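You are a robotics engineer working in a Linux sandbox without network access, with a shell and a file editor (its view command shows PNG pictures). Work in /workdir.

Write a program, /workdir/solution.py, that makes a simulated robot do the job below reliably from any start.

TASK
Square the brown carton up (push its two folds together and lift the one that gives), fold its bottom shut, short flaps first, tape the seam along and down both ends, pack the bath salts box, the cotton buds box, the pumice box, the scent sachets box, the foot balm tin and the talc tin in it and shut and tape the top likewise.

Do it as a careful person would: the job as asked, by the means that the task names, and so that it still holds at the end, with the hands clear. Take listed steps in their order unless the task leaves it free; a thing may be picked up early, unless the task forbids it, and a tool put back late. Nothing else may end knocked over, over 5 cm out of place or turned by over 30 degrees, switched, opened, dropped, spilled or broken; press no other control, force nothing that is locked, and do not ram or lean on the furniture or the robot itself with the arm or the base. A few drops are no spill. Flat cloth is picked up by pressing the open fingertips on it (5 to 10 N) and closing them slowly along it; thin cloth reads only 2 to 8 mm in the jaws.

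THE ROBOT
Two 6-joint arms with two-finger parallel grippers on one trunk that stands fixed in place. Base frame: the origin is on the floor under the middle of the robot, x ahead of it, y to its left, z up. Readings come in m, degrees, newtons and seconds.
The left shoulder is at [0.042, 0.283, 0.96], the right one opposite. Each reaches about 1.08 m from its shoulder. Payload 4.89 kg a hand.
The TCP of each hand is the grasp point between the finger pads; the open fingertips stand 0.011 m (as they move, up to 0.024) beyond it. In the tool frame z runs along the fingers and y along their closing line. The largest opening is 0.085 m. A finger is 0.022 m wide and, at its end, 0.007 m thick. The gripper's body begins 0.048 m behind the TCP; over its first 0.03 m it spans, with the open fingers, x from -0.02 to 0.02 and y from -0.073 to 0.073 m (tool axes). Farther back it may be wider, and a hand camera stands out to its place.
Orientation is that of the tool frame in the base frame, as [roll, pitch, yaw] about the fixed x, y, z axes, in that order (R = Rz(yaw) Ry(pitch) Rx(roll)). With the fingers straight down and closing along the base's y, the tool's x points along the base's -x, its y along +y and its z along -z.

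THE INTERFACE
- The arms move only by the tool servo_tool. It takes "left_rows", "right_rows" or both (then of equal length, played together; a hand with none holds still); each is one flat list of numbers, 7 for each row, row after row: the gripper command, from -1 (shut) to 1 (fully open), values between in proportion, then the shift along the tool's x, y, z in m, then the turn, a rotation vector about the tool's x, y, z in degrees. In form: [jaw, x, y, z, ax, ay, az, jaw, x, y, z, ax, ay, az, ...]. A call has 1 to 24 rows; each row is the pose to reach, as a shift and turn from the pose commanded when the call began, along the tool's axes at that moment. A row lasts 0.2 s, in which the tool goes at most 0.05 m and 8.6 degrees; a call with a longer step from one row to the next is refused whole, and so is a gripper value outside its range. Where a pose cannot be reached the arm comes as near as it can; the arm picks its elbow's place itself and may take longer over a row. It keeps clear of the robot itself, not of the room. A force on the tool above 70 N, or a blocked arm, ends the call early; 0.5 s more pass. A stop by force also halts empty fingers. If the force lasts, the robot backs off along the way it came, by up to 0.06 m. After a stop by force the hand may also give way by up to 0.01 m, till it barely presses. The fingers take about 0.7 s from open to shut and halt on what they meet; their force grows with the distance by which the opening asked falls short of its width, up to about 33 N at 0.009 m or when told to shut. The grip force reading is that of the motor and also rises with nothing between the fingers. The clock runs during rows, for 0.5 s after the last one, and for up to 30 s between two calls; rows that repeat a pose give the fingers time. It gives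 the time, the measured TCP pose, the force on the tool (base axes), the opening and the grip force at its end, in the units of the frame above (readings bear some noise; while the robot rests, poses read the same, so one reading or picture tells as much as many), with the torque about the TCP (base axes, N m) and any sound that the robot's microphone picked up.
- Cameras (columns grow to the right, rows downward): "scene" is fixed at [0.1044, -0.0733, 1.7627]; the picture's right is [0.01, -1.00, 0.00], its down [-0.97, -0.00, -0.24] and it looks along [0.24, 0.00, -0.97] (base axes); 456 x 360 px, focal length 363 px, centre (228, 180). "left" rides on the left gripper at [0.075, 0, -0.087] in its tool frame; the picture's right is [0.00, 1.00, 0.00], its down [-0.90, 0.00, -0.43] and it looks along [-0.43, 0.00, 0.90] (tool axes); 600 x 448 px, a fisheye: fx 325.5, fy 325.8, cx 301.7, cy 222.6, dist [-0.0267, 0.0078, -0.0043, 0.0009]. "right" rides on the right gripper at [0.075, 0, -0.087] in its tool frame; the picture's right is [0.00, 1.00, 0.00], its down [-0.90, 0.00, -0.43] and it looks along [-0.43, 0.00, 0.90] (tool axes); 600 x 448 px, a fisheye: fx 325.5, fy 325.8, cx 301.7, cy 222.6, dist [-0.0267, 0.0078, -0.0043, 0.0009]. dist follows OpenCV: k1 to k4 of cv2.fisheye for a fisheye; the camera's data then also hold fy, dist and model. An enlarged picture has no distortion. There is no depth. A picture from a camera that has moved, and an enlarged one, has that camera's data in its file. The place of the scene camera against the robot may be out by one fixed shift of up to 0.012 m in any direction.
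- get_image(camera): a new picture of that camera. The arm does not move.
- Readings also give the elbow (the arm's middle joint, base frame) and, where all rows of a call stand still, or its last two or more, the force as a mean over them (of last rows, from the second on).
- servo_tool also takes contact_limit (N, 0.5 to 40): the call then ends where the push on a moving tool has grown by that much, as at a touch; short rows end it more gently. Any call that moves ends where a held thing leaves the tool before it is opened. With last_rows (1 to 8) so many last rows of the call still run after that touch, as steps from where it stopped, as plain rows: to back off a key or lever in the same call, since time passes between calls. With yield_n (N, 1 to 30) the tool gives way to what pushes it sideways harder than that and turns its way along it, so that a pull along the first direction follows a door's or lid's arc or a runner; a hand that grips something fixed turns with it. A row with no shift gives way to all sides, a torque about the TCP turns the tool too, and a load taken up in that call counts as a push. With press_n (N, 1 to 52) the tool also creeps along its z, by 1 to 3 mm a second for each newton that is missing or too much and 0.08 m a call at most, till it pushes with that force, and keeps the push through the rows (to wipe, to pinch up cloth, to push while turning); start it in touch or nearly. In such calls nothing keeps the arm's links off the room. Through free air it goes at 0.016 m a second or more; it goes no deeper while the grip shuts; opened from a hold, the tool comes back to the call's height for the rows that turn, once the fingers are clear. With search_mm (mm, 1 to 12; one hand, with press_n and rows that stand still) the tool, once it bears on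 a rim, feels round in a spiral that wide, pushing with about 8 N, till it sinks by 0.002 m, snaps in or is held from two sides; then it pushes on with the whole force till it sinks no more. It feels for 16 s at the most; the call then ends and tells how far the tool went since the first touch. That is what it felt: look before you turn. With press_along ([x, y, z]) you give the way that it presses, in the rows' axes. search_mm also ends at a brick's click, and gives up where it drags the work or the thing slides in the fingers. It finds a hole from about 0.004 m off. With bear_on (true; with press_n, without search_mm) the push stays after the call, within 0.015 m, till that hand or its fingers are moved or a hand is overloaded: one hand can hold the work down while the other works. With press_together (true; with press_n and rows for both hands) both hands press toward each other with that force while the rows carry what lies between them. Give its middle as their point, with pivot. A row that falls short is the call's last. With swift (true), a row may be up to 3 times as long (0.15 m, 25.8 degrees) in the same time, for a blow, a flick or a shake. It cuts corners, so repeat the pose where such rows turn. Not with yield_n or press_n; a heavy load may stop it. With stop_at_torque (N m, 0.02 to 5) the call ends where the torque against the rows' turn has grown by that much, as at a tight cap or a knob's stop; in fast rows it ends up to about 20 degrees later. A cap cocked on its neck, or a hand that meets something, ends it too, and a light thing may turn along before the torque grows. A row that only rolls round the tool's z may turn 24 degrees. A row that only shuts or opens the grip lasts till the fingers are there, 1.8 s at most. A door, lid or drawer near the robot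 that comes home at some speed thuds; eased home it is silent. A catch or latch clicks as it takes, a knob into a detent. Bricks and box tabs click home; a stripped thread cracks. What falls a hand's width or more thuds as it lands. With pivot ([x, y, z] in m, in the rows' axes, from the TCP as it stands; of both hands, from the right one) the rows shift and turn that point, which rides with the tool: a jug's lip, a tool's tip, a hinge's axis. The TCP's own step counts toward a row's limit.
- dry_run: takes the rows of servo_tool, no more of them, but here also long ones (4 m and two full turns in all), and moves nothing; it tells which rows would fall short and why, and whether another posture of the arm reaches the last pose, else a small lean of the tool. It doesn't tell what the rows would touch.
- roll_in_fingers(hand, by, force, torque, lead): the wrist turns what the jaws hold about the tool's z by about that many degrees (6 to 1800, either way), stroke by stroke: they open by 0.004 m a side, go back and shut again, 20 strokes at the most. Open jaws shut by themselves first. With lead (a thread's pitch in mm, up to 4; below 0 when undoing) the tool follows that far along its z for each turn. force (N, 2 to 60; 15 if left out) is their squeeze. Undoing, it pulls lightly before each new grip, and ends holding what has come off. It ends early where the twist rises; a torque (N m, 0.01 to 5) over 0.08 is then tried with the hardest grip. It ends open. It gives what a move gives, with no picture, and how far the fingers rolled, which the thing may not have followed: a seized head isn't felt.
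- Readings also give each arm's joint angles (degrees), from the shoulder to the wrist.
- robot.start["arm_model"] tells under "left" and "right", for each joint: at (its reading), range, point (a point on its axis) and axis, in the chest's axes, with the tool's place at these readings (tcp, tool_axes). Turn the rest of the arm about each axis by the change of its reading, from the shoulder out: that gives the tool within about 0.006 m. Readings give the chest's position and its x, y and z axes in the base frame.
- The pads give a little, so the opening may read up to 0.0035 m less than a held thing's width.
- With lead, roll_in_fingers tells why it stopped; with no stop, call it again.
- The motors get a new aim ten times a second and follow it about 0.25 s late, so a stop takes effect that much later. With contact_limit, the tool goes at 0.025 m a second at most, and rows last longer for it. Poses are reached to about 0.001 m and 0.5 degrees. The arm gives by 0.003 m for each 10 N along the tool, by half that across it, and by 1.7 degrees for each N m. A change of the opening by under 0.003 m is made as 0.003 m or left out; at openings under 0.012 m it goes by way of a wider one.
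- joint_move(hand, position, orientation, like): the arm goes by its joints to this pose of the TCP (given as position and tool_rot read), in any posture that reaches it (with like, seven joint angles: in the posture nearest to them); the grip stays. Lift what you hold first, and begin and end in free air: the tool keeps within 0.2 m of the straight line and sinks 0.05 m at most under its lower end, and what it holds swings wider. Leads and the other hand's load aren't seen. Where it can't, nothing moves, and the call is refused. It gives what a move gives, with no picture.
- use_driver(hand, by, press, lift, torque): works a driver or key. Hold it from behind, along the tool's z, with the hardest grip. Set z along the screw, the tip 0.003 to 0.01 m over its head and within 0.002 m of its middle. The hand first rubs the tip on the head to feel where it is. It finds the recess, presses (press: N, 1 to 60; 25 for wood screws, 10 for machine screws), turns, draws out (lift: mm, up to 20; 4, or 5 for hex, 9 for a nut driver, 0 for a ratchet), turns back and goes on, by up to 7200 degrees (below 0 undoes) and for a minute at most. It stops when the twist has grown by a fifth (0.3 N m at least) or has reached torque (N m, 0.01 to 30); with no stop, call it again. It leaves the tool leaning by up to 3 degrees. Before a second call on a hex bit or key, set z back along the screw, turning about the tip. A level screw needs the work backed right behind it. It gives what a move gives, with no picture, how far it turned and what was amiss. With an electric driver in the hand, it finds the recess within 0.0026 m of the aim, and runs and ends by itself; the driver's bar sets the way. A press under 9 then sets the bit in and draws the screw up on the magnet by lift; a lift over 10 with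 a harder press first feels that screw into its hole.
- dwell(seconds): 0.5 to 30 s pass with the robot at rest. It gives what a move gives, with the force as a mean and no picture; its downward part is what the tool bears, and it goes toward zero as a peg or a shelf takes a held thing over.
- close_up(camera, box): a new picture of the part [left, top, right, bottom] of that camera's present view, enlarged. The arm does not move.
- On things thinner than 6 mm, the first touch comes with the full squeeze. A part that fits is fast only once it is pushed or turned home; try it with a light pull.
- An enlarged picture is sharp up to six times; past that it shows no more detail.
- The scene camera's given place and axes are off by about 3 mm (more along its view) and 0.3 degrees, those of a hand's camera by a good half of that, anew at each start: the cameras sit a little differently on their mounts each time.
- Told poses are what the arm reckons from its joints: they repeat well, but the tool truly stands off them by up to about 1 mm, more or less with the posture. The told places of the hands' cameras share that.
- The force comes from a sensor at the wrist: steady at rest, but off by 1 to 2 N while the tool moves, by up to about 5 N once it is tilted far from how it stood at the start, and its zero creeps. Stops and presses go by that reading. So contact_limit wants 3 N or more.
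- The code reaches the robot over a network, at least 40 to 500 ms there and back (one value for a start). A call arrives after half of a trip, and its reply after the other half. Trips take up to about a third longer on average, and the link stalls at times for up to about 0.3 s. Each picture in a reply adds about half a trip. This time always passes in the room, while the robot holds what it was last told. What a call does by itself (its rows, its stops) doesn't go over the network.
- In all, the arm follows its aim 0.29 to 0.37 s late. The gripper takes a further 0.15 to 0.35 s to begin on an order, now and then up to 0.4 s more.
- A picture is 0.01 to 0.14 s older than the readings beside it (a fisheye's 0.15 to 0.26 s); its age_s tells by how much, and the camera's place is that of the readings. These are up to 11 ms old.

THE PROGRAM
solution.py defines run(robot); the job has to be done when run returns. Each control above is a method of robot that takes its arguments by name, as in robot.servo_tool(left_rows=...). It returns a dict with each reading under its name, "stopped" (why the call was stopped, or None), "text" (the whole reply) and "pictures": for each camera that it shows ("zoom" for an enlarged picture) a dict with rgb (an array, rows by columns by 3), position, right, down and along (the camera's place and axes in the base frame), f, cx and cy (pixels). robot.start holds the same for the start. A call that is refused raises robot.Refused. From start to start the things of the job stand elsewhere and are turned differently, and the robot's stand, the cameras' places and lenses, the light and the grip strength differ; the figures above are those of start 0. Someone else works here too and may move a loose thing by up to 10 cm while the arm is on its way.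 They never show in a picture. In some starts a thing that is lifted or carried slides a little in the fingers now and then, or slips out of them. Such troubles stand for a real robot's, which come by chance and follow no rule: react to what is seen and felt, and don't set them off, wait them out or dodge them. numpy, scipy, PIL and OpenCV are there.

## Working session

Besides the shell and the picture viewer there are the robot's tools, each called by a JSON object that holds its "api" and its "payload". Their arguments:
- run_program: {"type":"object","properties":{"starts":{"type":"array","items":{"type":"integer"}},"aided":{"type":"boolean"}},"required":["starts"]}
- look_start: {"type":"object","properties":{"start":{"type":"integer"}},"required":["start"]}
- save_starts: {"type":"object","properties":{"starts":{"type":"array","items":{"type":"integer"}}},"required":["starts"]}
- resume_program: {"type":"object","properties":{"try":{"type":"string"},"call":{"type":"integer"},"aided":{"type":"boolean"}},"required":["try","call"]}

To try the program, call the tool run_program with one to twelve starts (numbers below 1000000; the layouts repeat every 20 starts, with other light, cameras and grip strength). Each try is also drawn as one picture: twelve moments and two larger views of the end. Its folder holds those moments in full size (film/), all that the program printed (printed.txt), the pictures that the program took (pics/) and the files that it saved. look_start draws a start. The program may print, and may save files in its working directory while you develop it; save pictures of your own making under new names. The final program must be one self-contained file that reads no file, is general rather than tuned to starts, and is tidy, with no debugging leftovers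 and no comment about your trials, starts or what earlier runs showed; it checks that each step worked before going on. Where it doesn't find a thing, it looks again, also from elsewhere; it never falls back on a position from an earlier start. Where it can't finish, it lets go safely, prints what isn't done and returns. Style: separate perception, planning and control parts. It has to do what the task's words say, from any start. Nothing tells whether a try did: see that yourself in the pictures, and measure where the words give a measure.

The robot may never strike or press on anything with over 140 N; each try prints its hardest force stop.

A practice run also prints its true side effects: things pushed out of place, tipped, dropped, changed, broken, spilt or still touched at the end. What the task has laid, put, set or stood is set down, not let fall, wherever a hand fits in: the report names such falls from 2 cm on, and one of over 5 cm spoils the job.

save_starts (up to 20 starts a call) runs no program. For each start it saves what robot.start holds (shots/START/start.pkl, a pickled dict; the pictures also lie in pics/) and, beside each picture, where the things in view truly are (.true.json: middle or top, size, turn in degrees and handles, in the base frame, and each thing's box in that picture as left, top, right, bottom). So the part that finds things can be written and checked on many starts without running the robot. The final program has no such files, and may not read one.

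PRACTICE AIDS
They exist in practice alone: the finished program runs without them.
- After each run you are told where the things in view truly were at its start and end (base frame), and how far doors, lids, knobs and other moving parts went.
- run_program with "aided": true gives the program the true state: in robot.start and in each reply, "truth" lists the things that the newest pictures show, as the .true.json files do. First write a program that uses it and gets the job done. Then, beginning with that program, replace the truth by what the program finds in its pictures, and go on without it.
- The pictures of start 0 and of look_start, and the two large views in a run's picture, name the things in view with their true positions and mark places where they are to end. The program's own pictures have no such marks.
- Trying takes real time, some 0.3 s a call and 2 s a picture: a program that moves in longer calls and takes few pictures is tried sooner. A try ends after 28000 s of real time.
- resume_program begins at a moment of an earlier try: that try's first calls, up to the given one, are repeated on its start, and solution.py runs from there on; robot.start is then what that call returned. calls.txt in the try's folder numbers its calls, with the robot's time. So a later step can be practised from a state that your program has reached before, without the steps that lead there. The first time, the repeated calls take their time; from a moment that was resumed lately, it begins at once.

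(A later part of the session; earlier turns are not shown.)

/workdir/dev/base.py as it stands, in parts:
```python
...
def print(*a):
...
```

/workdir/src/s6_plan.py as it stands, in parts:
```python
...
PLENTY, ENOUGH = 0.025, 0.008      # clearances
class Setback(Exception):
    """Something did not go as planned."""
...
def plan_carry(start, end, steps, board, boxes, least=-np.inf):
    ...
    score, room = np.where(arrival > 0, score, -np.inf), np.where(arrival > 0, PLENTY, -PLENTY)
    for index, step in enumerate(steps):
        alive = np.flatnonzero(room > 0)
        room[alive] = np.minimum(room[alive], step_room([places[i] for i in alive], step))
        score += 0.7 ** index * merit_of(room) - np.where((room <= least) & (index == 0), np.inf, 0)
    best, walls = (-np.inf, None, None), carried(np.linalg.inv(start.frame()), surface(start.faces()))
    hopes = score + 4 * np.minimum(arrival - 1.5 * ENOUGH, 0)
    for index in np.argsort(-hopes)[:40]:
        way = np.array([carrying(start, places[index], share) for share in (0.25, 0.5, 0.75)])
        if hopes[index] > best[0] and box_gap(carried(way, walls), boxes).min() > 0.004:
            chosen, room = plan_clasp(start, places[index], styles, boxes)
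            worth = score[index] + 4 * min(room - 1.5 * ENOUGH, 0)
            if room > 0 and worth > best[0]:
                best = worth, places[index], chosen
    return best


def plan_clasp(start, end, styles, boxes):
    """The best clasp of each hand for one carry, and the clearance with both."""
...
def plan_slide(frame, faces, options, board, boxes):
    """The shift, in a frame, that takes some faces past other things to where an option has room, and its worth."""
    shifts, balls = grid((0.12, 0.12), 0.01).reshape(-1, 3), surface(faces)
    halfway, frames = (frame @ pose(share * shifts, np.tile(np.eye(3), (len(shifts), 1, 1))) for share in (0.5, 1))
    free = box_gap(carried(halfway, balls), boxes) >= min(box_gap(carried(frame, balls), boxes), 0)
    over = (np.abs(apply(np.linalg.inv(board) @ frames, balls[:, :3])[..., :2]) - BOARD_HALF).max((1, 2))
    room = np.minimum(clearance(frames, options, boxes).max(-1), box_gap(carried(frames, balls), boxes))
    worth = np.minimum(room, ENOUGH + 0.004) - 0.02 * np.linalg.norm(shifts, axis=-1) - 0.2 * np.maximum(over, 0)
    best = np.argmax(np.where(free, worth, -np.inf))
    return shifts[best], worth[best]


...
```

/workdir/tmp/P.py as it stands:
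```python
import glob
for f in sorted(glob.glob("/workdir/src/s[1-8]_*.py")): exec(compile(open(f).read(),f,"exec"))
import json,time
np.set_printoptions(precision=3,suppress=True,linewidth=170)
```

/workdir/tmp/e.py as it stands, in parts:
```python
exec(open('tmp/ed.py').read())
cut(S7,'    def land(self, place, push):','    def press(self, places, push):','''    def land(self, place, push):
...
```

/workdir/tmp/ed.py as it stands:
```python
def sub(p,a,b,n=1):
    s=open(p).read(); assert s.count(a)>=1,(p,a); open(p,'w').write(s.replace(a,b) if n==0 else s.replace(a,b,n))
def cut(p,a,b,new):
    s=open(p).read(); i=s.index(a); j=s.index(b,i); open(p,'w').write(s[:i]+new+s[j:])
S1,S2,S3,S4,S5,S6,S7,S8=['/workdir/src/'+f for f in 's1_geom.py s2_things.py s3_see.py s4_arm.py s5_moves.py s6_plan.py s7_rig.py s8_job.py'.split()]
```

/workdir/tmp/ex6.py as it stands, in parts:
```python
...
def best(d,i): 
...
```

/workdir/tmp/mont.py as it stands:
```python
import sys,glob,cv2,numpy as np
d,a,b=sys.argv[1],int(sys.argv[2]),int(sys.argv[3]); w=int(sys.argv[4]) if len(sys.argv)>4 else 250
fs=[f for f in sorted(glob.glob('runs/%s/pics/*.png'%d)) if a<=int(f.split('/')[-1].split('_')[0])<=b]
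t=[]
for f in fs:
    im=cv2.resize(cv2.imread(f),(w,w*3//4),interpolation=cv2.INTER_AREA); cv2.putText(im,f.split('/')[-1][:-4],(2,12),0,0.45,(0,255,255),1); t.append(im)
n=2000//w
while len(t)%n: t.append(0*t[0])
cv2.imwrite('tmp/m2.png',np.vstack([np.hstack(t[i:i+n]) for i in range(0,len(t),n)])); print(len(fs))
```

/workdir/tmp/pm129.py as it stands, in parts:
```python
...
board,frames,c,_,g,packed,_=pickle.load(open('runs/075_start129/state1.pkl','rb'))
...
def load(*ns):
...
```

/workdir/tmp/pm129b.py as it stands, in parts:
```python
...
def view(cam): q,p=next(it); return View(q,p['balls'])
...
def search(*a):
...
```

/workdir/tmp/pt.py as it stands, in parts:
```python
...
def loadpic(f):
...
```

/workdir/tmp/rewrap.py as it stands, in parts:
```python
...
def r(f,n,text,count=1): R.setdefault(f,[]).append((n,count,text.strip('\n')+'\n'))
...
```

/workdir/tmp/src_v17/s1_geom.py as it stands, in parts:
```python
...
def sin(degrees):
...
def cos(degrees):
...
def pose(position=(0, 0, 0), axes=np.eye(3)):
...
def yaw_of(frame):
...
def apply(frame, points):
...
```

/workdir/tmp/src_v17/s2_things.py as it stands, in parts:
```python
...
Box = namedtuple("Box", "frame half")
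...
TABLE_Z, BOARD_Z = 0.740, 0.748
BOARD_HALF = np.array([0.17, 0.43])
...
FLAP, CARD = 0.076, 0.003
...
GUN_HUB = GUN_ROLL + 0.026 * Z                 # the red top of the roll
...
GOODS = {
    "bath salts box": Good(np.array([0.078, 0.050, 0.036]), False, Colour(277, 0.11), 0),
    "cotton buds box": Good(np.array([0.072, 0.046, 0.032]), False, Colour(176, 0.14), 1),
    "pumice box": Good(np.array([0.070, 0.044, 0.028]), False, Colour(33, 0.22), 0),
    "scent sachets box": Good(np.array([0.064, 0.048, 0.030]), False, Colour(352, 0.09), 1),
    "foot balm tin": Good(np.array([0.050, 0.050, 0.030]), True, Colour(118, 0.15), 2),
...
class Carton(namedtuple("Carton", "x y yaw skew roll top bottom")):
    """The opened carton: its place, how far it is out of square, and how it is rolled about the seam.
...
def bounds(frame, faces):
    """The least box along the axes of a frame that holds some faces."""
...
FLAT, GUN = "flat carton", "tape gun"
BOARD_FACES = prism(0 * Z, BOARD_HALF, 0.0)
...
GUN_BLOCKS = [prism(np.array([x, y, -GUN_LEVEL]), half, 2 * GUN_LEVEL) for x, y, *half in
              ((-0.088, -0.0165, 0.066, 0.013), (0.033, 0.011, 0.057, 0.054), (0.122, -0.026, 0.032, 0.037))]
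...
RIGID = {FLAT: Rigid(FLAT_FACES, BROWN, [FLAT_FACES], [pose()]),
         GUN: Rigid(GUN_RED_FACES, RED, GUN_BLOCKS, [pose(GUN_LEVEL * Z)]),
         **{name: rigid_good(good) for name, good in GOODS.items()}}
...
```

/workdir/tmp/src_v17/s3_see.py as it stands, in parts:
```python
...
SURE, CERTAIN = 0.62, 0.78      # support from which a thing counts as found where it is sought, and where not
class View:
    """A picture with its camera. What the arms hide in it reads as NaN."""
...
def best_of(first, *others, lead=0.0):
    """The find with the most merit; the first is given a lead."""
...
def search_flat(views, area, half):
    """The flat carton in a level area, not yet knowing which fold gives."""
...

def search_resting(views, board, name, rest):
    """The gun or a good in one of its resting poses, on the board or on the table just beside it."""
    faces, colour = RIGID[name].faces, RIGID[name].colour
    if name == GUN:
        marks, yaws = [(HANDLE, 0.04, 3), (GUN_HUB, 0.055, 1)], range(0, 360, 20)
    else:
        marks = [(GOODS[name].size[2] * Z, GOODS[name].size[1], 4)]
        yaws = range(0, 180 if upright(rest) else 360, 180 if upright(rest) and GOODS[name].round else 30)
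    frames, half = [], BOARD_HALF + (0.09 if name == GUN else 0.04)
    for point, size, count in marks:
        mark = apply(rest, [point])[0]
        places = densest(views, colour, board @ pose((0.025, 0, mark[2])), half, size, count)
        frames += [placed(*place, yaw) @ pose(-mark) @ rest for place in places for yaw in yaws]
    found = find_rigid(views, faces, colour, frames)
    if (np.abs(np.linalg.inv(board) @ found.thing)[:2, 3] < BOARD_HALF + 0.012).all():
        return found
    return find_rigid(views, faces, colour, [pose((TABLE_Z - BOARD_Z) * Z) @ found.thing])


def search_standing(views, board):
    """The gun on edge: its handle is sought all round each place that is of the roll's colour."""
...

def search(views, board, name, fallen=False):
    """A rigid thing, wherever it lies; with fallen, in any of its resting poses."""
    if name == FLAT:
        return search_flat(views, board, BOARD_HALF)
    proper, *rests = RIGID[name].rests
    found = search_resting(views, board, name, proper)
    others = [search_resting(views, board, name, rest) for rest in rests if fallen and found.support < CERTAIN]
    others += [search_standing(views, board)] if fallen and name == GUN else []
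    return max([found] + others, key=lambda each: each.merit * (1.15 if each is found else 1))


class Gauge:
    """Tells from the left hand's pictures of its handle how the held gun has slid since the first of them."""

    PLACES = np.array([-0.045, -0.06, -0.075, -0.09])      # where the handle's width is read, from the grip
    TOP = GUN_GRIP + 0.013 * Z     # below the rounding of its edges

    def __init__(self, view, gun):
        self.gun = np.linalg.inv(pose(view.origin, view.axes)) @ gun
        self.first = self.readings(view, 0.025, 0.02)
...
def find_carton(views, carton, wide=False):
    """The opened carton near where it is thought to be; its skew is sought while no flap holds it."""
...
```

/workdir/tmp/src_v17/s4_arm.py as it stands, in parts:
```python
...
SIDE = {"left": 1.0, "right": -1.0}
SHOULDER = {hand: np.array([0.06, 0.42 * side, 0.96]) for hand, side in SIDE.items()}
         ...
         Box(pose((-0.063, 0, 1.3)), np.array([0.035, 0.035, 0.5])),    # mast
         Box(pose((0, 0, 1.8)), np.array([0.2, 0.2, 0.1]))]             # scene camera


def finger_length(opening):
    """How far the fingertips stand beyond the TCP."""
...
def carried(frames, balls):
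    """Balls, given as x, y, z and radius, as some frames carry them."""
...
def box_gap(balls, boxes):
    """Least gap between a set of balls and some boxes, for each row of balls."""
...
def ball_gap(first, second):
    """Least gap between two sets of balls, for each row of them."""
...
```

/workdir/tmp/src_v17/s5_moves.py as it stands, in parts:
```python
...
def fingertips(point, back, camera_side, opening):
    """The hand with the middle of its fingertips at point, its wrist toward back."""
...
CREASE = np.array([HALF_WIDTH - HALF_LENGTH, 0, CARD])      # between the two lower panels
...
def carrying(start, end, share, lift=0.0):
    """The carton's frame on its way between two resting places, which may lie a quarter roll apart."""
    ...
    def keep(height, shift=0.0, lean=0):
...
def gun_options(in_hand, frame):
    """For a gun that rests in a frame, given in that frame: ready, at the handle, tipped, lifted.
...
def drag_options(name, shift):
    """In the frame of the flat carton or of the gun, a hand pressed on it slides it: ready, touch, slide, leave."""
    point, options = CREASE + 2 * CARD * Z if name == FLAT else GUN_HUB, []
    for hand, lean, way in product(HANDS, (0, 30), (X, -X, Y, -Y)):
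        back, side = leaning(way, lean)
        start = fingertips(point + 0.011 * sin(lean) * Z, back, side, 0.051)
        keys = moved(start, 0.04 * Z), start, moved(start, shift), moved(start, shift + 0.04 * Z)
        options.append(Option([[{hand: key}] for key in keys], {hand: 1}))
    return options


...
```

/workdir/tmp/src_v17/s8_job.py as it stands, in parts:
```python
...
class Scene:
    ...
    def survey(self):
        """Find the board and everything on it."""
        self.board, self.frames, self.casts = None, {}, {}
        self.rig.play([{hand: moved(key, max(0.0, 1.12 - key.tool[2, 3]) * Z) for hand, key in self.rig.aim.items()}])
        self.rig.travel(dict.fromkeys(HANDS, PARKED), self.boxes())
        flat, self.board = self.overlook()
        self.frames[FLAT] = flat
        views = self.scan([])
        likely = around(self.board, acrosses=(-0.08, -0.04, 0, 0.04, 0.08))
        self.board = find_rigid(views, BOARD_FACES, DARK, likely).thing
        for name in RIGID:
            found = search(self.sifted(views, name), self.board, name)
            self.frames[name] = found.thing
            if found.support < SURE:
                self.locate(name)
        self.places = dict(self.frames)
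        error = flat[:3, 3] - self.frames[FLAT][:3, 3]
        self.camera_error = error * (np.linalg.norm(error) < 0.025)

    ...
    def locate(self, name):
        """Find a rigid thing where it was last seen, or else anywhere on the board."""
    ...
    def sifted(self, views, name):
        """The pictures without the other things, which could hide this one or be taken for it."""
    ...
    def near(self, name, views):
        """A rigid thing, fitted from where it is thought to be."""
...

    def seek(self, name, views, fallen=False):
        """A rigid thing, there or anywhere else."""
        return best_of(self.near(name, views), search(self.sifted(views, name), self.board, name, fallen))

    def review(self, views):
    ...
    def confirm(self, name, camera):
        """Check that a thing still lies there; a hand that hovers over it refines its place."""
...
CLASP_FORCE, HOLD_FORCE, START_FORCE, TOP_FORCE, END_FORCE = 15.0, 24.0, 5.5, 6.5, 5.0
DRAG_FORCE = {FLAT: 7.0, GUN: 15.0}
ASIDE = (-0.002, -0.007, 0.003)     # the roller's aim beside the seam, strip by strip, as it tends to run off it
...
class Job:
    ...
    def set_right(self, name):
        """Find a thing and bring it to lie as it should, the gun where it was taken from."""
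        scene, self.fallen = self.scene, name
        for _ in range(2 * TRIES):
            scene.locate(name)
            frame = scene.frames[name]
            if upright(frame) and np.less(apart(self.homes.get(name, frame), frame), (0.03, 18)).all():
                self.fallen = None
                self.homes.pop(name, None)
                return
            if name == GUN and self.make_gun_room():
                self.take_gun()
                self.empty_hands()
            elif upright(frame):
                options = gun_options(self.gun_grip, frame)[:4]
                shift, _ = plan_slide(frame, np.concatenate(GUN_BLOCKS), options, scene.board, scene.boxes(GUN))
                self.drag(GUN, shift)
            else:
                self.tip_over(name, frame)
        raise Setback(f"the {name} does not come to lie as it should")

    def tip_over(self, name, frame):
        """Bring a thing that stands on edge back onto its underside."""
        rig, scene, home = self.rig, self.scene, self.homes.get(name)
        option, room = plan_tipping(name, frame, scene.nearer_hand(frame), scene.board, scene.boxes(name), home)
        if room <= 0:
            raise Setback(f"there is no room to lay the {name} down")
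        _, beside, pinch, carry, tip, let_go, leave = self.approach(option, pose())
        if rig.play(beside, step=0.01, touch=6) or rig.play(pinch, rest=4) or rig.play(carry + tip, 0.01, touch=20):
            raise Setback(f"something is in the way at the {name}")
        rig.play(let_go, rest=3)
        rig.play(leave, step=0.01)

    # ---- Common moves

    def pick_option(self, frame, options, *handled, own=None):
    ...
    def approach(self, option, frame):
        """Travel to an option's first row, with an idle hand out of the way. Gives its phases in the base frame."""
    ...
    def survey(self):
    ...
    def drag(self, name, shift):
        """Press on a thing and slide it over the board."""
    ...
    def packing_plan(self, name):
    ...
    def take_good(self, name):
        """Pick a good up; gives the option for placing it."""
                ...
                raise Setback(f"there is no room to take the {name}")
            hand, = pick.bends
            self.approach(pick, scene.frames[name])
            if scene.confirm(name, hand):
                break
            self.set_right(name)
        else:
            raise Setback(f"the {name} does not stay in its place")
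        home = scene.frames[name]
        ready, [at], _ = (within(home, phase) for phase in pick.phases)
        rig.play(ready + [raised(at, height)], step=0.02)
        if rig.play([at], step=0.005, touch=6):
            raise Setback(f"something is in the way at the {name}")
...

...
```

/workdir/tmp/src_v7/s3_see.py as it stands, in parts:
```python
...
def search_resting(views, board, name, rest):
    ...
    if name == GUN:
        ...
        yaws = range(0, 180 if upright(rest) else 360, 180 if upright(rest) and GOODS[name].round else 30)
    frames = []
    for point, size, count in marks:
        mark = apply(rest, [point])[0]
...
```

View /workdir/tmp/m2.png

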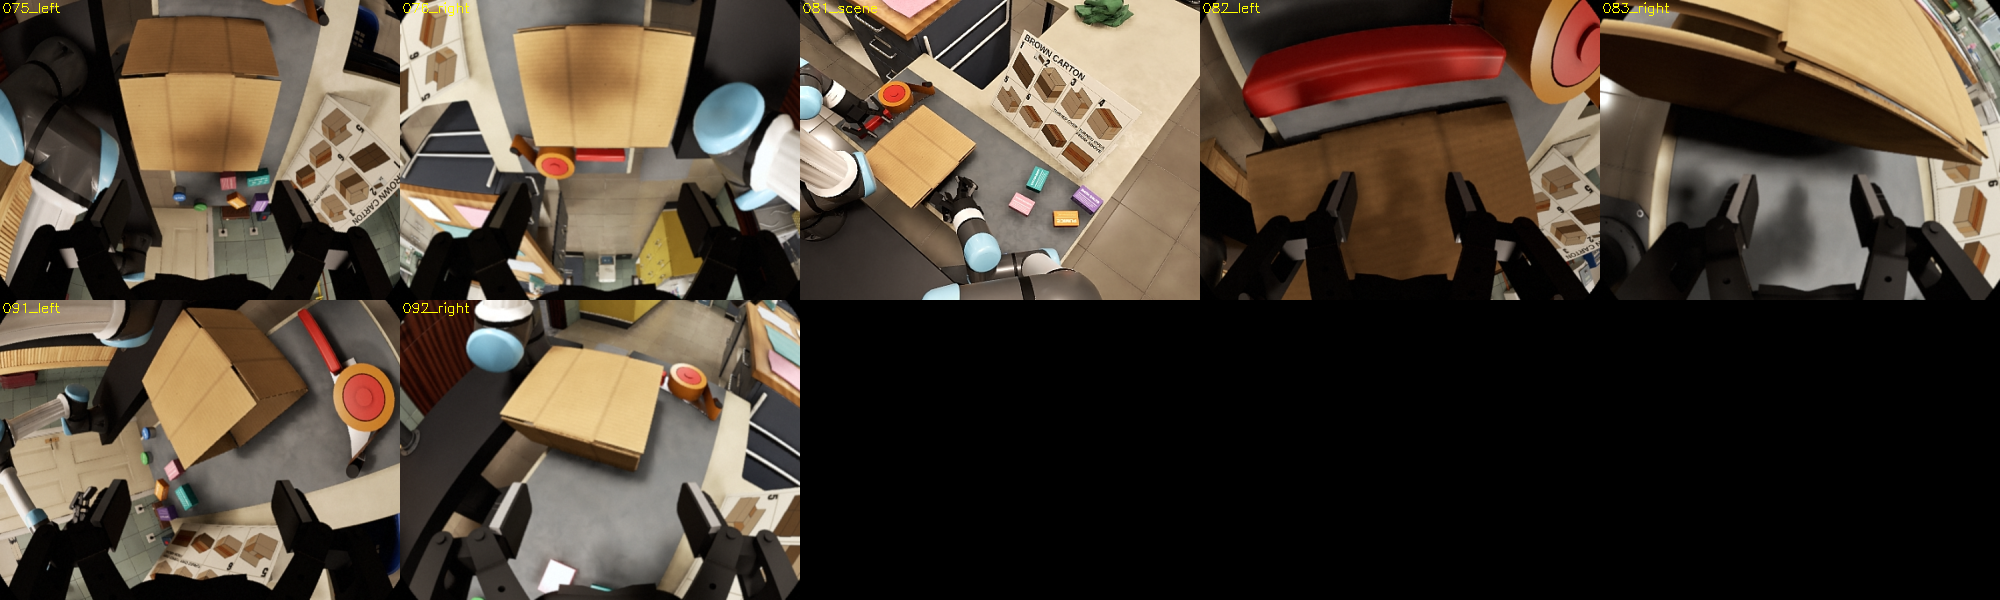

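```bash
cd /workdir && sed -n 200,313p src/s5_moves.py
```

```text
# ---- The tape. Strokes run from the right hand's end to the left hand's; these poses are given in
# the mouth frame turned round, so that x runs with the stroke.

STROKE = turned(Z, 180)
STROKE_BEND, GUN_TIP = -1, 65
WALL_AT, TOP_AT = HALF_LENGTH + CARD + ROLLER_RADIUS, CARD + ROLLER_RADIUS    # the roller's middle in touch
LEG, WALL_TOP, TOP_START, HAND_OVER, TOP_END = 0.056, -0.014, -0.099, -0.055, 0.107
START_SLOPE, TOP_SLOPE, LATE_SLOPE, END_SLOPE = 48, 63, 75, 159
GIVE_ALONG, GIVE_ACROSS = 0.0003, 0.002    # m/N at the roller, along and across its line to the grip
GUN_BALLS = np.array([(x, GUN_GRIP[1], 0, 0.017) for x in np.linspace(-0.14, -0.04, 5)]
                     + [(*(GUN_ROLL + 0.028 * (X * cos(a) + Y * sin(a))), 0.032) for a in range(0, 360, 60)]
                     + [(0.1, -0.03, 0, 0.03), (0.128, -0.04, 0, 0.029)])

# The roller's way: along, height, slope. Round a corner it goes clear, as it would catch in the creases.
FIRST_WALL = [(-WALL_AT, height, START_SLOPE) for height in (-LEG - 0.003, 0.005 - LEG, -0.028, -0.005)]
FIRST_CORNER = stages((0, -WALL_AT - 0.004, -0.003, START_SLOPE), (2, -WALL_AT - 0.003, 0.012, 54),
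                      (2, 0.005 - WALL_AT, 0.021, 60), (2, TOP_START, TOP_AT + 0.007, TOP_SLOPE))
EARLY_SEAM = stages((0, TOP_START, TOP_AT, TOP_SLOPE), (2, HAND_OVER, TOP_AT, TOP_SLOPE))
LATE_SEAM = stages((0, HAND_OVER, TOP_AT, TOP_SLOPE), (6, 0.092, TOP_AT, 74), (1, TOP_END, TOP_AT, LATE_SLOPE))
SECOND_CORNER = stages((0, 0.109, TOP_AT + 0.004, 78), (4, 0.121, TOP_AT + 0.002, 105),
                       (4, WALL_AT + 0.006, 0.005, 130), (4, WALL_AT + 0.006, WALL_TOP, END_SLOPE))
SECOND_WALL = stages((0, WALL_AT, WALL_TOP, END_SLOPE), (2, WALL_AT, -LEG, END_SLOPE))
TEARING = stages((0, WALL_AT + 0.005, -LEG, END_SLOPE), (4, WALL_AT + 0.03, -LEG, 135), (5, WALL_AT + 0.08, 0.03, 125))


def gun_in_hand(lean):
    """The gun's frame in the axes of a hand that took its handle, leaning toward the handle's end."""
    back, side = leaning(-X, lean)
    return np.linalg.inv(fingertips(GUN_GRIP - finger_length(0) * back, back, side, 0).tool)


def gun_hand_spaces(frame):
    """Where the hand goes to take the gun, and to tip it over if it stands on edge."""
    over = [] if upright(frame) else [placed(*apply(frame, [HANDLE])[0], yaw_of(frame)) @ pose(0.1 * Z)]
    return [Box(middle, np.array([0.085, 0.072, 0.13])) for middle in [frame @ pose(GUN_GRIP + (-0.03, 0, 0.1))] + over]


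def gun_options(in_hand, frame):
    """For a gun that rests in a frame, given in that frame: ready, at the handle, tipped, lifted.

    The pads cannot hold the gun level by its handle, so it is tipped on its rim before it leaves the board.
    """
    def row(opening, height=0.0, share=0.0, yaw=0, back=0.0):
        tipped = placed(*(GUN_GRIP - share * back * X), share * yaw) @ turned(X, -share * GUN_TIP) @ pose(-GUN_GRIP)
        height += max(0.0, -GUN_LEVEL - apply(tipped, [GUN_RIM])[0, 2])
        return {"left": Key(pose(height * Z) @ tipped @ np.linalg.inv(in_hand), opening)}

    if upright(frame):
        ways = ((0, 0), (25, 0), (25, 0.06), (50, 0), (50, 0.06), (25, 0.11), (50, 0.09), (70, 0.06), (50, 0.15),
                (-40, 0), (100, 0), (-80, 0))
        ends = [[[row(0.0, 0.0, share, *way) for share in np.linspace(0, 1, 16)], [row(0.0, 0.07, 1, *way)]]
                for way in ways]
    else:
        ends = [[[row(0.0)], [{"left": moved(row(0.0)["left"], 0.07 * frame[2, :3])}]]]
    return [Option([[row(0.055, 0.07)], [row(0.055)], *end], {"left": bend}, None, carried(in_hand, GUN_BALLS))
            for bend in (1, -1) for end in ends]


def gun_axes(slope):
    """slope is the angle by which the gun points below the direction of the stroke."""
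    return np.column_stack([X * cos(slope) - Z * sin(slope), -X * sin(slope) - Z * cos(slope), Y])


def rolling(in_hand, along, height, slope, push=0 * Z):
    """The left hand with the gun's roller at a place on the seam's plane, pushing with a force."""
    gun = pose(X * along + Z * height, gun_axes(slope)) @ pose(-GUN_ROLLER)
    return {"left": Key(pose(gun_give(slope) @ push) @ gun @ np.linalg.inv(in_hand), 0.0)}


def gun_give(slope):
    """How far the hand must go past the touch for each newton of push."""
    lever = gun_axes(slope) @ unit(GUN_ROLLER - GUN_GRIP)
    return GIVE_ACROSS * np.eye(3) + (GIVE_ALONG - GIVE_ACROSS) * np.outer(lever, lever)


def holding(along, across, heading, lean, camera, opening):
    """The right hand with the lowest edges of its fingertips on the shut flaps."""
    back, side = leaning(X * cos(heading) + Y * sin(heading), lean)
    return fingertips(np.array([along, across, CARD]) - 0.011 * side, back, camera * side, opening)


def taping_parts(in_hand):
    """Options for the gun's whole way, for the hand that holds both flaps down at first, and for
    the hand that holds the carton from beside the tape once that keeps them shut.
    """
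    def gun(*places):
        return [rolling(in_hand, *place) for place in places]

    def helped(keys, rows):
        clear = [key for key in keys if box_gap(carried(key.tool, hand_balls(key.opening)[PALM]), [shut]) > 0.008]
        return [Option([[{**rows[0], "right": moved(key, 0.07 * Z)}], [{"right": moved(key, -0.007 * Z)}]]
                       + [[row] for row in rows[1:]], {"left": STROKE_BEND, "right": bend}, key, load)
                for key in clear for bend in (1, -1)]

    load = carried(in_hand, GUN_BALLS)
    shut = Box(pose(-0.1 * Z), np.array([HALF_LENGTH + CARD, HALF_WIDTH + CARD, 0.1 + CARD]))
    before = gun((-WALL_AT - 0.03, -LEG, START_SLOPE), *FIRST_CORNER[::2], EARLY_SEAM[-1])
    after = before[-1:] + gun(LATE_SEAM[3], *SECOND_CORNER[::4], TEARING[0], TEARING[-1])
    holders = [holding(along + 0.04 * sin(heading), 0, heading, lean, camera, 0.082) for heading, along, lean, camera
               in product((0, -25, -45, -126), (0.06, 0.096), (0, 20, 35, 45), (1, -1))]
    braces = [holding(along, -0.067, heading, lean, camera, 0.013)
              for along, heading, lean, camera in product((-0.04, 0.03), (-60, -90, -120), (35, 50, 65), (1, -1))]
    return ([Option([[row] for row in before + after], {"left": STROKE_BEND}, None, load)],
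            helped(holders, before), helped(braces, after))


# ---- The goods

HOVER = 0.01        # from this height a thing is set down by touch
Slot = namedtuple("Slot", "side place entry level")


def good_balls(name):
```

```bash
cd /workdir && cat > tmp/e_v18.py <<'E'
exec(open('tmp/ed.py').read())
sub(S3,'''def search_resting(views, board, name, rest):
    """The gun or a good in one of its resting poses, on the board or on the table just beside it."""''',
'''def search_resting(views, board, name, rest, area, half):
    """The gun or a good in one of its resting poses, in a level area of the board or of the table beside it."""''')
sub(S3,'''    frames, half = [], BOARD_HALF + (0.09 if name == GUN else 0.04)
''','''    frames = []
''')
sub(S3,"board @ pose((0.025, 0, mark[2])), half","area @ pose(mark[2] * Z), half")
cut(S3,"def search(views, board, name, fallen=False):","class Gauge:",'''def search(views, board, name, last=None):
    """A rigid thing on the board or just beside it; given its last frame, also round that and in any resting pose."""
    if name == FLAT:
        return search_flat(views, board, BOARD_HALF)
    proper, *rests = RIGID[name].rests
    whole = board @ pose(0.025 * X), BOARD_HALF + (0.09 if name == GUN else 0.04)
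    found = search_resting(views, board, name, proper, *whole)
    if last is None:
        return found
    rarer = [(rest, *whole) for rest in rests] + [(proper, pose((*last[:2, 3], BOARD_Z)), (0.13, 0.13))]
    others = [search_resting(views, board, name, *case) for case in rarer if found.support < CERTAIN]
    others += [search_standing(views, board)] if name == GUN else []
    return max([found] + others, key=lambda each: each.merit * (1.15 if each is found else 1))


''')
sub(S8,'''    def seek(self, name, views, fallen=False):
        """A rigid thing, there or anywhere else."""
        return best_of(self.near(name, views), search(self.sifted(views, name), self.board, name, fallen))
''','''    def seek(self, name, views, thorough=False):
        """A rigid thing, there or anywhere else."""
        last = self.frames[name] if thorough else None
        return best_of(self.near(name, views), search(self.sifted(views, name), self.board, name, last))
''')
sub(S8,'''            if found.support < SURE:
                self.locate(name)
        self.places''','''            if found.support < CERTAIN:
                self.locate(name)
        self.places''')
E
python3 tmp/e_v18.py; python3 tmp/mont.py 074_start124 264 300 400; sed -n 255,280p runs/074_start124/calls.txt | tr '\n' ';'
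```

```text
14
255 721.0 s servo_tool;256 721.2 s get_image;257 721.5 s get_image;258 728.1 s servo_tool;259 728.3 s get_image;260 733.3 s servo_tool;261 736.8 s servo_tool;262 737.0 s get_image;263 741.3 s servo_tool;264 741.6 s get_image;265 742.0 s get_image;266 745.5 s servo_tool;267 745.7 s get_image;268 746.0 s get_image;269 751.9 s servo_tool;270 752.1 s get_image;271 756.6 s servo_tool;272 756.8 s get_image;273 761.2 s servo_tool;274 761.5 s get_image;275 761.9 s get_image;276 767.1 s servo_tool;277 767.3 s get_image;278 767.6 s get_image;279 772.7 s servo_tool;280 774.8 s servo_tool;
```

View /workdir/tmp/m2.png

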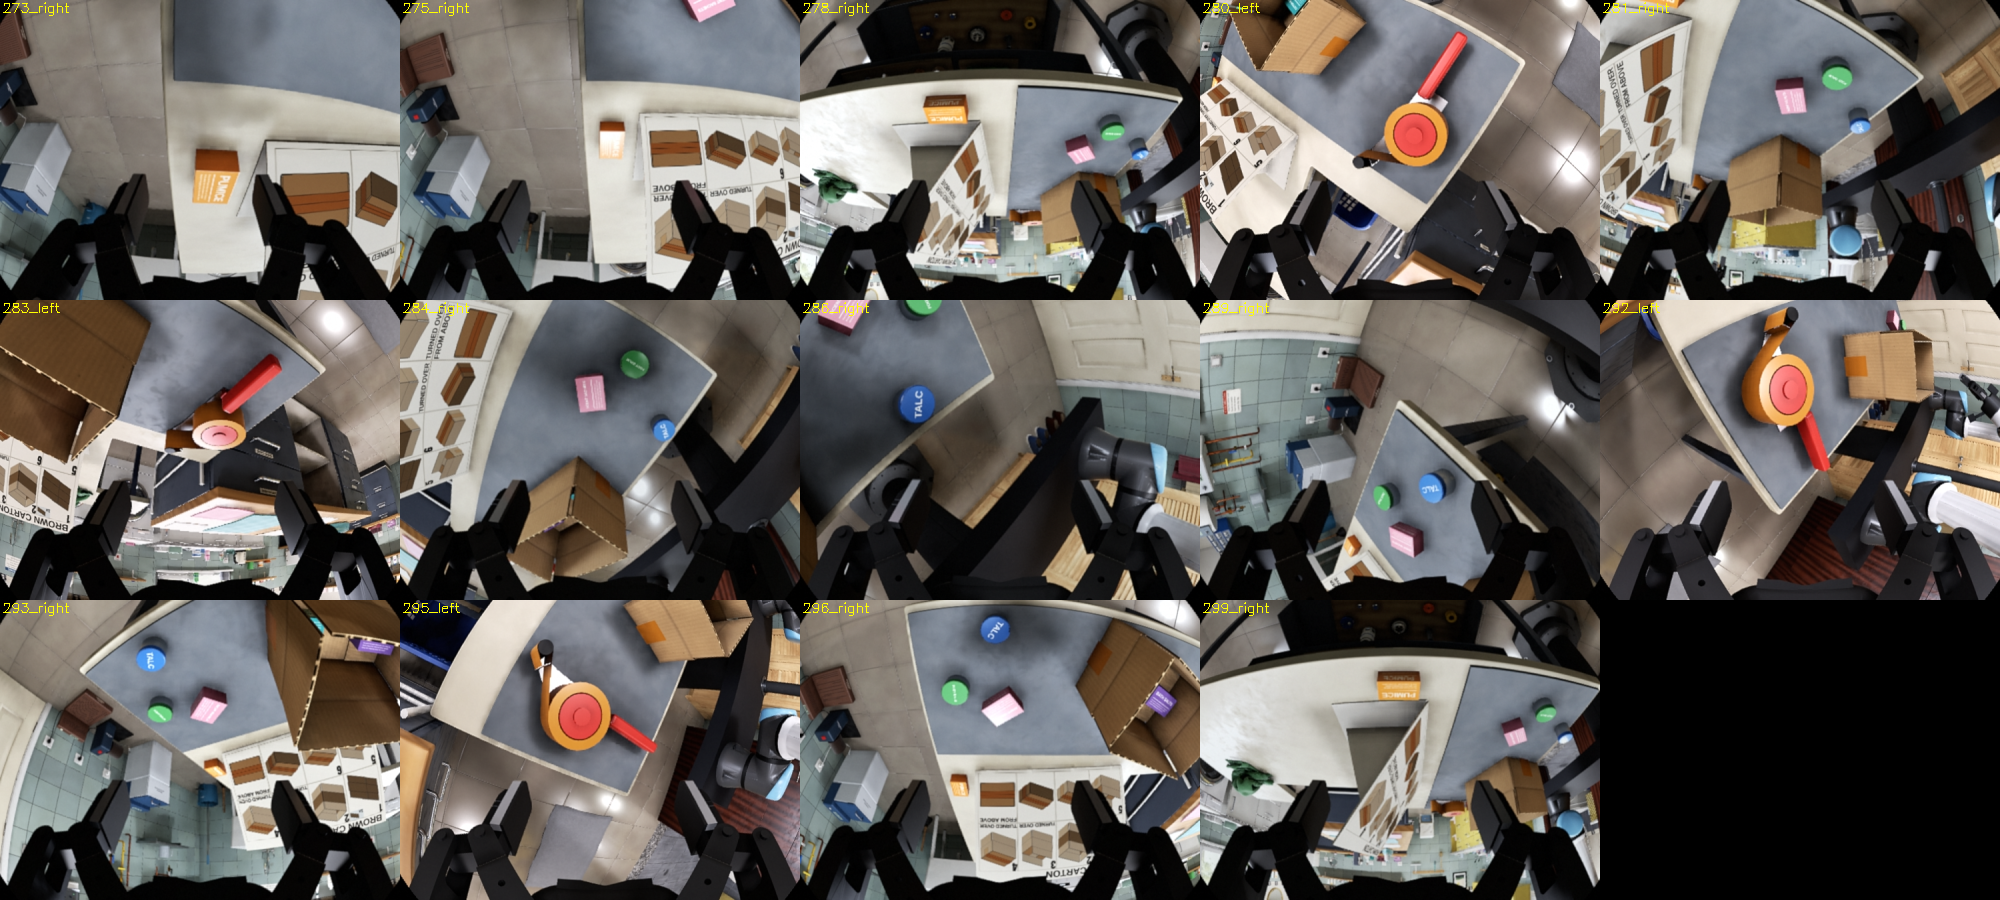

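```bash
cd /workdir && cat > tmp/pm124.py <<'E'
exec(open('tmp/pt.py').read())
d='runs/074_start124'
class R:
    start=pickle.load(open('shots/0/start.pkl','rb'))
job=Job(R); sc=job.scene
pic=lambda n: loadpic(glob.glob(d+'/pics/%03d_*.png'%n)[0])
Q=[4,6,7,11,12]
job.rig.view=lambda cam: View(pic(Q.pop(0))); job.rig.play=lambda *a,**k:None; job.rig.travel=lambda *a,**k:None
_s=search
def search(*a):
    t0=time.time(); r=_s(*a); print(a[2],'%.2f %.2f'%(r.support,r.merit),r.thing[:3,3],'%.1f'%yaw_of(r.thing),'up %.1f'%r.thing[2,2],'%.1fs'%(time.time()-t0)); return r
_l=sc.locate; sc.locate=lambda n: print('would locate',n)
job.survey(); sc.locate=_l
print(sc.board[:2,3],yaw_of(sc.board))
del sc.frames[FLAT]
job.packed=['bath salts box','cotton buds box']
for n in job.packed: del sc.frames[n]
Q[:]=[280,281,292,293,296]
vs=[sc.view(c) for c in ('left','right','left','right','right')]
f=find_carton(vs,Carton(0.5,0.2,-110,0,0,(0,0),(90,90)),True); print(f); sc.carton=f.thing
pickle.dump((sc.board,sc.frames,tuple(sc.carton),None,(job.gun_grip,sc.camera_error,{},sc.places),job.packed,0),open('tmp/pm124.pkl','wb'))
N='pumice box'
for q in ([275,278],[273],[293,296],[281,284,289],[299,296]):
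    Q[:]=q; vs=[sc.view('right') for _ in q]; r=sc.seek(N,vs,True)
    if q[0]==275: keep=r.thing
sc.frames[N]=keep; print(np.linalg.inv(sc.board)@keep[:,3], np.linalg.inv(sc.board)@sc.places[N][:,3])
print(job.packing_plan(N)[2])
pickle.dump(keep,open('tmp/pm124b.pkl','wb'))
E
python3 tmp/pm124.py; grep -n -B1 -A1 "get_image" runs/074_start124/calls.txt | sed -n '/^23[0-9]/,/^255/p' | tr '\n' ';'
```

```text
flat carton 0.82 6.31 [0.546 0.182 0.748] 89.6 up 1.0 0.4s
tape gun 0.95 4.73 [0.558 0.521 0.777] -2.1 up 1.0 2.8s
bath salts box 0.81 1.24 [ 0.42  -0.181  0.748] 58.0 up 1.0 0.5s
cotton buds box 0.95 1.58 [ 0.66  -0.064  0.748] 89.1 up 1.0 0.5s
pumice box 0.74 1.14 [ 0.752 -0.212  0.74 ] 3.6 up 1.0 0.5s
would locate pumice box
scent sachets box 0.92 1.77 [ 0.575 -0.074  0.748] 125.5 up 1.0 0.5s
foot balm tin 0.92 1.62 [ 0.536 -0.16   0.748] 1.9 up 1.0 0.4s
talc tin 0.78 0.67 [ 0.422 -0.085  0.748] -0.6 up 1.0 0.3s
would locate talc tin
[0.555 0.195] -0.08217451712918446
Found(thing=Carton(x=np.float64(0.49570589940586873), y=np.float64(0.19608954280795554), yaw=np.float64(-111.07179782383926), skew=0, roll=0, top=(0, 0), bottom=(90, 90)), support=np.float64(0.8411782375912213), merit=np.float64(5.763093333333332))
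pumice box 0.92 1.19 [ 0.844 -0.193  0.74 ] -0.5 up 1.0 1.3s
pumice box 0.95 0.70 [ 0.845 -0.194  0.74 ] -0.2 up 1.0 0.8s
pumice box 0.95 1.04 [ 0.847 -0.195  0.74 ] -2.3 up 1.0 1.5s
pumice box 0.37 0.10 [ 0.847 -0.09   0.74 ] 96.7 up 1.0 1.9s
pumice box 0.94 1.15 [ 0.844 -0.193  0.74 ] -0.8 up 1.0 1.2s
[ 0.289 -0.387 -0.008  1.   ] [ 0.197 -0.406 -0.008  1.   ]
-0.0015675576443458681
234-234 679.7 s servo_tool;235:235 679.9 s get_image;236-236 682.4 s servo_tool;237:237 682.5 s get_image;238-238 687.2 s servo_tool;239:239 687.4 s get_image;240-240 691.9 s servo_tool;241:241 692.1 s get_image;242:242 692.4 s get_image;243-243 696.3 s servo_tool;244:244 696.5 s get_image;245:245 696.8 s get_image;246-246 702.3 s servo_tool;247:247 702.5 s get_image;248-248 707.5 s servo_tool;249-249 710.0 s servo_tool;250:250 710.2 s get_image;251-251 716.5 s servo_tool;252-252 718.0 s servo_tool;253:253 718.2 s get_image;254:254 718.5 s get_image;255-255 721.0 s servo_tool;
```

```bash
cd /workdir && cat > tmp/e_v18b.py <<'E'
exec(open('tmp/ed.py').read())
cut(S5,'''    """In the frame of the flat carton or of the gun, a hand pressed''','''    for hand, lean, way in product(HANDS, (0, 30)''',
'''    """In a rigid thing's frame, a hand pressed on it slides it: ready, touch, slide, leave."""
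    if name in GOODS:
        point, opening = GOODS[name].size[2] * Z, 0.02
    else:
        point, opening = CREASE + 2 * CARD * Z if name == FLAT else GUN_HUB, 0.051
    options = []
''')
sub(S5,"start = fingertips(point + 0.011 * sin(lean) * Z, back, side, 0.051)","start = fingertips(point + 0.011 * sin(lean) * Z, back, side, opening)")
sub(S6,'''- BOARD_HALF).max((1, 2))
''','''- BOARD_HALF).max(1, initial=0)
''')
sub(S6,"- 0.2 * np.maximum(over, 0)","- 0.2 * over.sum(-1)")
sub(S8,"DRAG_FORCE = {FLAT: 7.0, GUN: 15.0}","DRAG_FORCE = {FLAT: 7.0, GUN: 15.0, **dict.fromkeys(GOODS, 5.0)}")
sub(S8,'''                options = gun_options(self.gun_grip, frame)[:4]
                shift, _ = plan_slide(frame, np.concatenate(GUN_BLOCKS), options, scene.board, scene.boxes(GUN))
                self.drag(GUN, shift)
''','''                self.slide_free(GUN, gun_options(self.gun_grip, frame)[:4])
''')
sub(S8,'''    def tip_over(self, name, frame):''','''    def slide_free(self, name, options):
        """Slide a thing to where a hand has room to take it. A good on the table cannot get up onto the board."""
        scene, frame = self.scene, self.scene.frames[name]
        boxes = scene.boxes(name) + ([bounds(scene.board, apply(scene.board, BOARD_FACES))] if frame[2, 3] < BOARD_Z else [])
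        self.drag(name, plan_slide(frame, np.concatenate(RIGID[name].blocks), options, scene.board, boxes)[0])

    def tip_over(self, name, frame):''')
sub(S8,'''        boxes = scene.boxes(name) + ([bounds(scene.board, apply(scene.board, BOARD_FACES))] if frame[2, 3] < BOARD_Z else [])
''','''        boxes = scene.boxes(name)
        if frame[2, 3] < BOARD_Z - CARD:
            boxes.append(Box(scene.board, np.append(BOARD_HALF, 0)))
''')
sub(S8,'''            if room <= 0:
                raise Setback(f"there is no room to take the {name}")
            hand, = pick.bends
            self.approach(pick, scene.frames[name])
            if scene.confirm(name, hand):
                break
            self.set_right(name)
        else:
            raise Setback(f"the {name} does not stay in its place")
''','''            hand, = pick.bends
            if room > 0:
                self.approach(pick, scene.frames[name])
                if scene.confirm(name, hand):
                    break
            else:
                self.slide_free(name, [pick])
            self.set_right(name)
        else:
            raise Setback(f"the {name} does not stay where the fingers have room")
''')
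sub(S4,'''             Box(pose((0, 0, 1.8)), np.array([0.2, 0.2, 0.1]))]             # scene camera
''','''             Box(pose((0, 0, 1.8)), np.array([0.2, 0.2, 0.1]))]             # scene camera
SHOULDER_CAPS = np.array([(*(SHOULDER[hand] + 0.158 * (X * sin(pan) - SIDE[hand] * Y * cos(pan))), 0.068)
                          for hand in HANDS for pan in (30, 50, 70)])       # as balls, with the arms swung outward
''')
sub(S6,'''        way = np.array([carrying(start, places[index], share) for share in (0.25, 0.5, 0.75)])
        if hopes[index] > best[0] and box_gap(carried(way, walls), boxes).min() > 0.004:
            chosen, room = plan_clasp(start, places[index], styles, boxes)
            worth = score[index] + 4 * min(room - 1.5 * ENOUGH, 0)
''','''        way = carried(np.array([carrying(start, places[index], share) for share in (0.25, 0.5, 0.75)]), walls)
        if hopes[index] > best[0] and box_gap(way, boxes).min() > 0.004:
            chosen, room = plan_clasp(start, places[index], styles, boxes)
            worth = score[index] + 4 * min(room - 1.5 * ENOUGH, *ball_gap(way, SHOULDER_CAPS), 0)
''')
E
python3 tmp/e_v18b.py; python3 tmp/pm129c.py 2>&1 | grep -v "^\[\[\|^ \[" | cut -c1-330 | head -5; sed -n 1,96p src/s1_geom.py | grep -n "def surface" -A14; cat fk.sh; cat dev/x_home.py
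```

```text
board [0.453 0.245] -0.3300373297410816
{'tape gun': array([0.457, 0.571]), 'bath salts box': array([ 0.594, -0.139]), 'cotton buds box': array([0.551, 0.017]), 'pumice box': array([ 0.504, -0.123]), 'scent sachets box': array([0.456, 0.004]), 'foot balm tin': array([ 0.366, -0.15 ]), 'talc tin': array([ 0.294, -0.067])}
Carton(x=np.float64(0.3648198981955699), y=np.float64(0.34068379071483706), yaw=np.float64(268.54359814806287), skew=np.float64(25.195100344145114), roll=-90, top=(0, 0), bottom=(0, 0)) 270
0.06944896629512401 Carton(x=np.float64(0.363197166377501), y=np.float64(0.3258203848470898), yaw=np.float64(-90.33003732974107), skew=np.float64(25.195100344145114), roll=-180, top=(0, 0), bottom=(0, 0)) {'left': Clasp(roll=15.0, lean=28, camera=1, bend=1), 'right': Clasp(roll=30.0, lean=48, camera=-1, bend=1)} 11.5577731132507
80
82:def surface(faces):
83-    """Points all over some faces, as balls of no size."""
84-    edges = outline(faces, 7)
85-    points = np.linspace(edges[:, 0], edges[:, 2, ::-1], 5).reshape(-1, 3)
86-    return np.insert(points, 3, 0, -1)
87-
88-
89-def stages(*marks):
90-    """Rows that run evenly through marks, each given as (number of rows to get there, values...)."""
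91-    rows = [np.array(marks[0][1:], float)]
92-    for count, *values in marks[1:]:
93-        rows += list(np.linspace(rows[-1], values, count + 1)[1:])
94-    return rows
95-
96-
#!/bin/bash
export OMP_NUM_THREADS=1 OPENBLAS_NUM_THREADS=1
timeout 570 python3 tmp/fake.py $1 > tmp/f1.txt 2>&1 &  timeout 570 python3 tmp/fake.py $2 > tmp/f2.txt 2>&1; wait
cat tmp/f1.txt tmp/f2.txt | grep -v "room 2[0-9]\|room 1[0-9]\|^  File\|^    [a-z~^]\| drag \[" | cut -c1-170 | head -${3:-100}

_tape = Job.tape
def tape(self, once=[]):
    if not once:
        once.append(1); self.homes = {GUN: self.scene.frames[GUN]}
        self.scene.frames[GUN] = pose((0.7, 0.1, BOARD_Z)) @ RIGID[GUN].rests[0]
    return _tape(self)
Job.tape = tape
spy_on("plan_tipping", lambda r, *a: "room %.0f style %s" % (r[1] * 1e3, r[0].style))Traceback (most recent call last):
  File "/workdir/tmp/e_v18b.py", line 53, in <module>
    sub(S4,'''             Box(pose((0, 0, 1.8)), np.array([0.2, 0.2, 0.1]))]             # scene camera
    ~~~^^^^^^^^^^^^^^^^^^^^^^^^^^^^^^^^^^^^^^^^^^^^^^^^^^^^^^^^^^^^^^^^^^^^^^^^^^^^^^^^^^^^^^^^^^^^^^^^^
    ''','''             Box(pose((0, 0, 1.8)), np.array([0.2, 0.2, 0.1]))]             # scene camera
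    ^^^^^^^^^^^^^^^^^^^^^^^^^^^^^^^^^^^^^^^^^^^^^^^^^^^^^^^^^^^^^^^^^^^^^^^^^^^^^^^^^^^^^^^^^^^^^^^^^
    SHOULDER_CAPS = np.array([(*(SHOULDER[hand] + 0.158 * (X * sin(pan) - SIDE[hand] * Y * cos(pan))), 0.068)
    ^^^^^^^^^^^^^^^^^^^^^^^^^^^^^^^^^^^^^^^^^^^^^^^^^^^^^^^^^^^^^^^^^^^^^^^^^^^^^^^^^^^^^^^^^^^^^^^^^^^^^^^^^
                              for hand in HANDS for pan in (30, 50, 70)])       # as balls, with the arms swung outward
                              ^^^^^^^^^^^^^^^^^^^^^^^^^^^^^^^^^^^^^^^^^^^^^^^^^^^^^^^^^^^^^^^^^^^^^^^^^^^^^^^^^^^^^^^^^
    ''')
    ^^^^
  File "<string>", line 2, in sub
AssertionError: ('/workdir/src/s4_arm.py', '             Box(pose((0, 0, 1.8)), np.array([0.2, 0.2, 0.1]))]             # scene camera\n')
```

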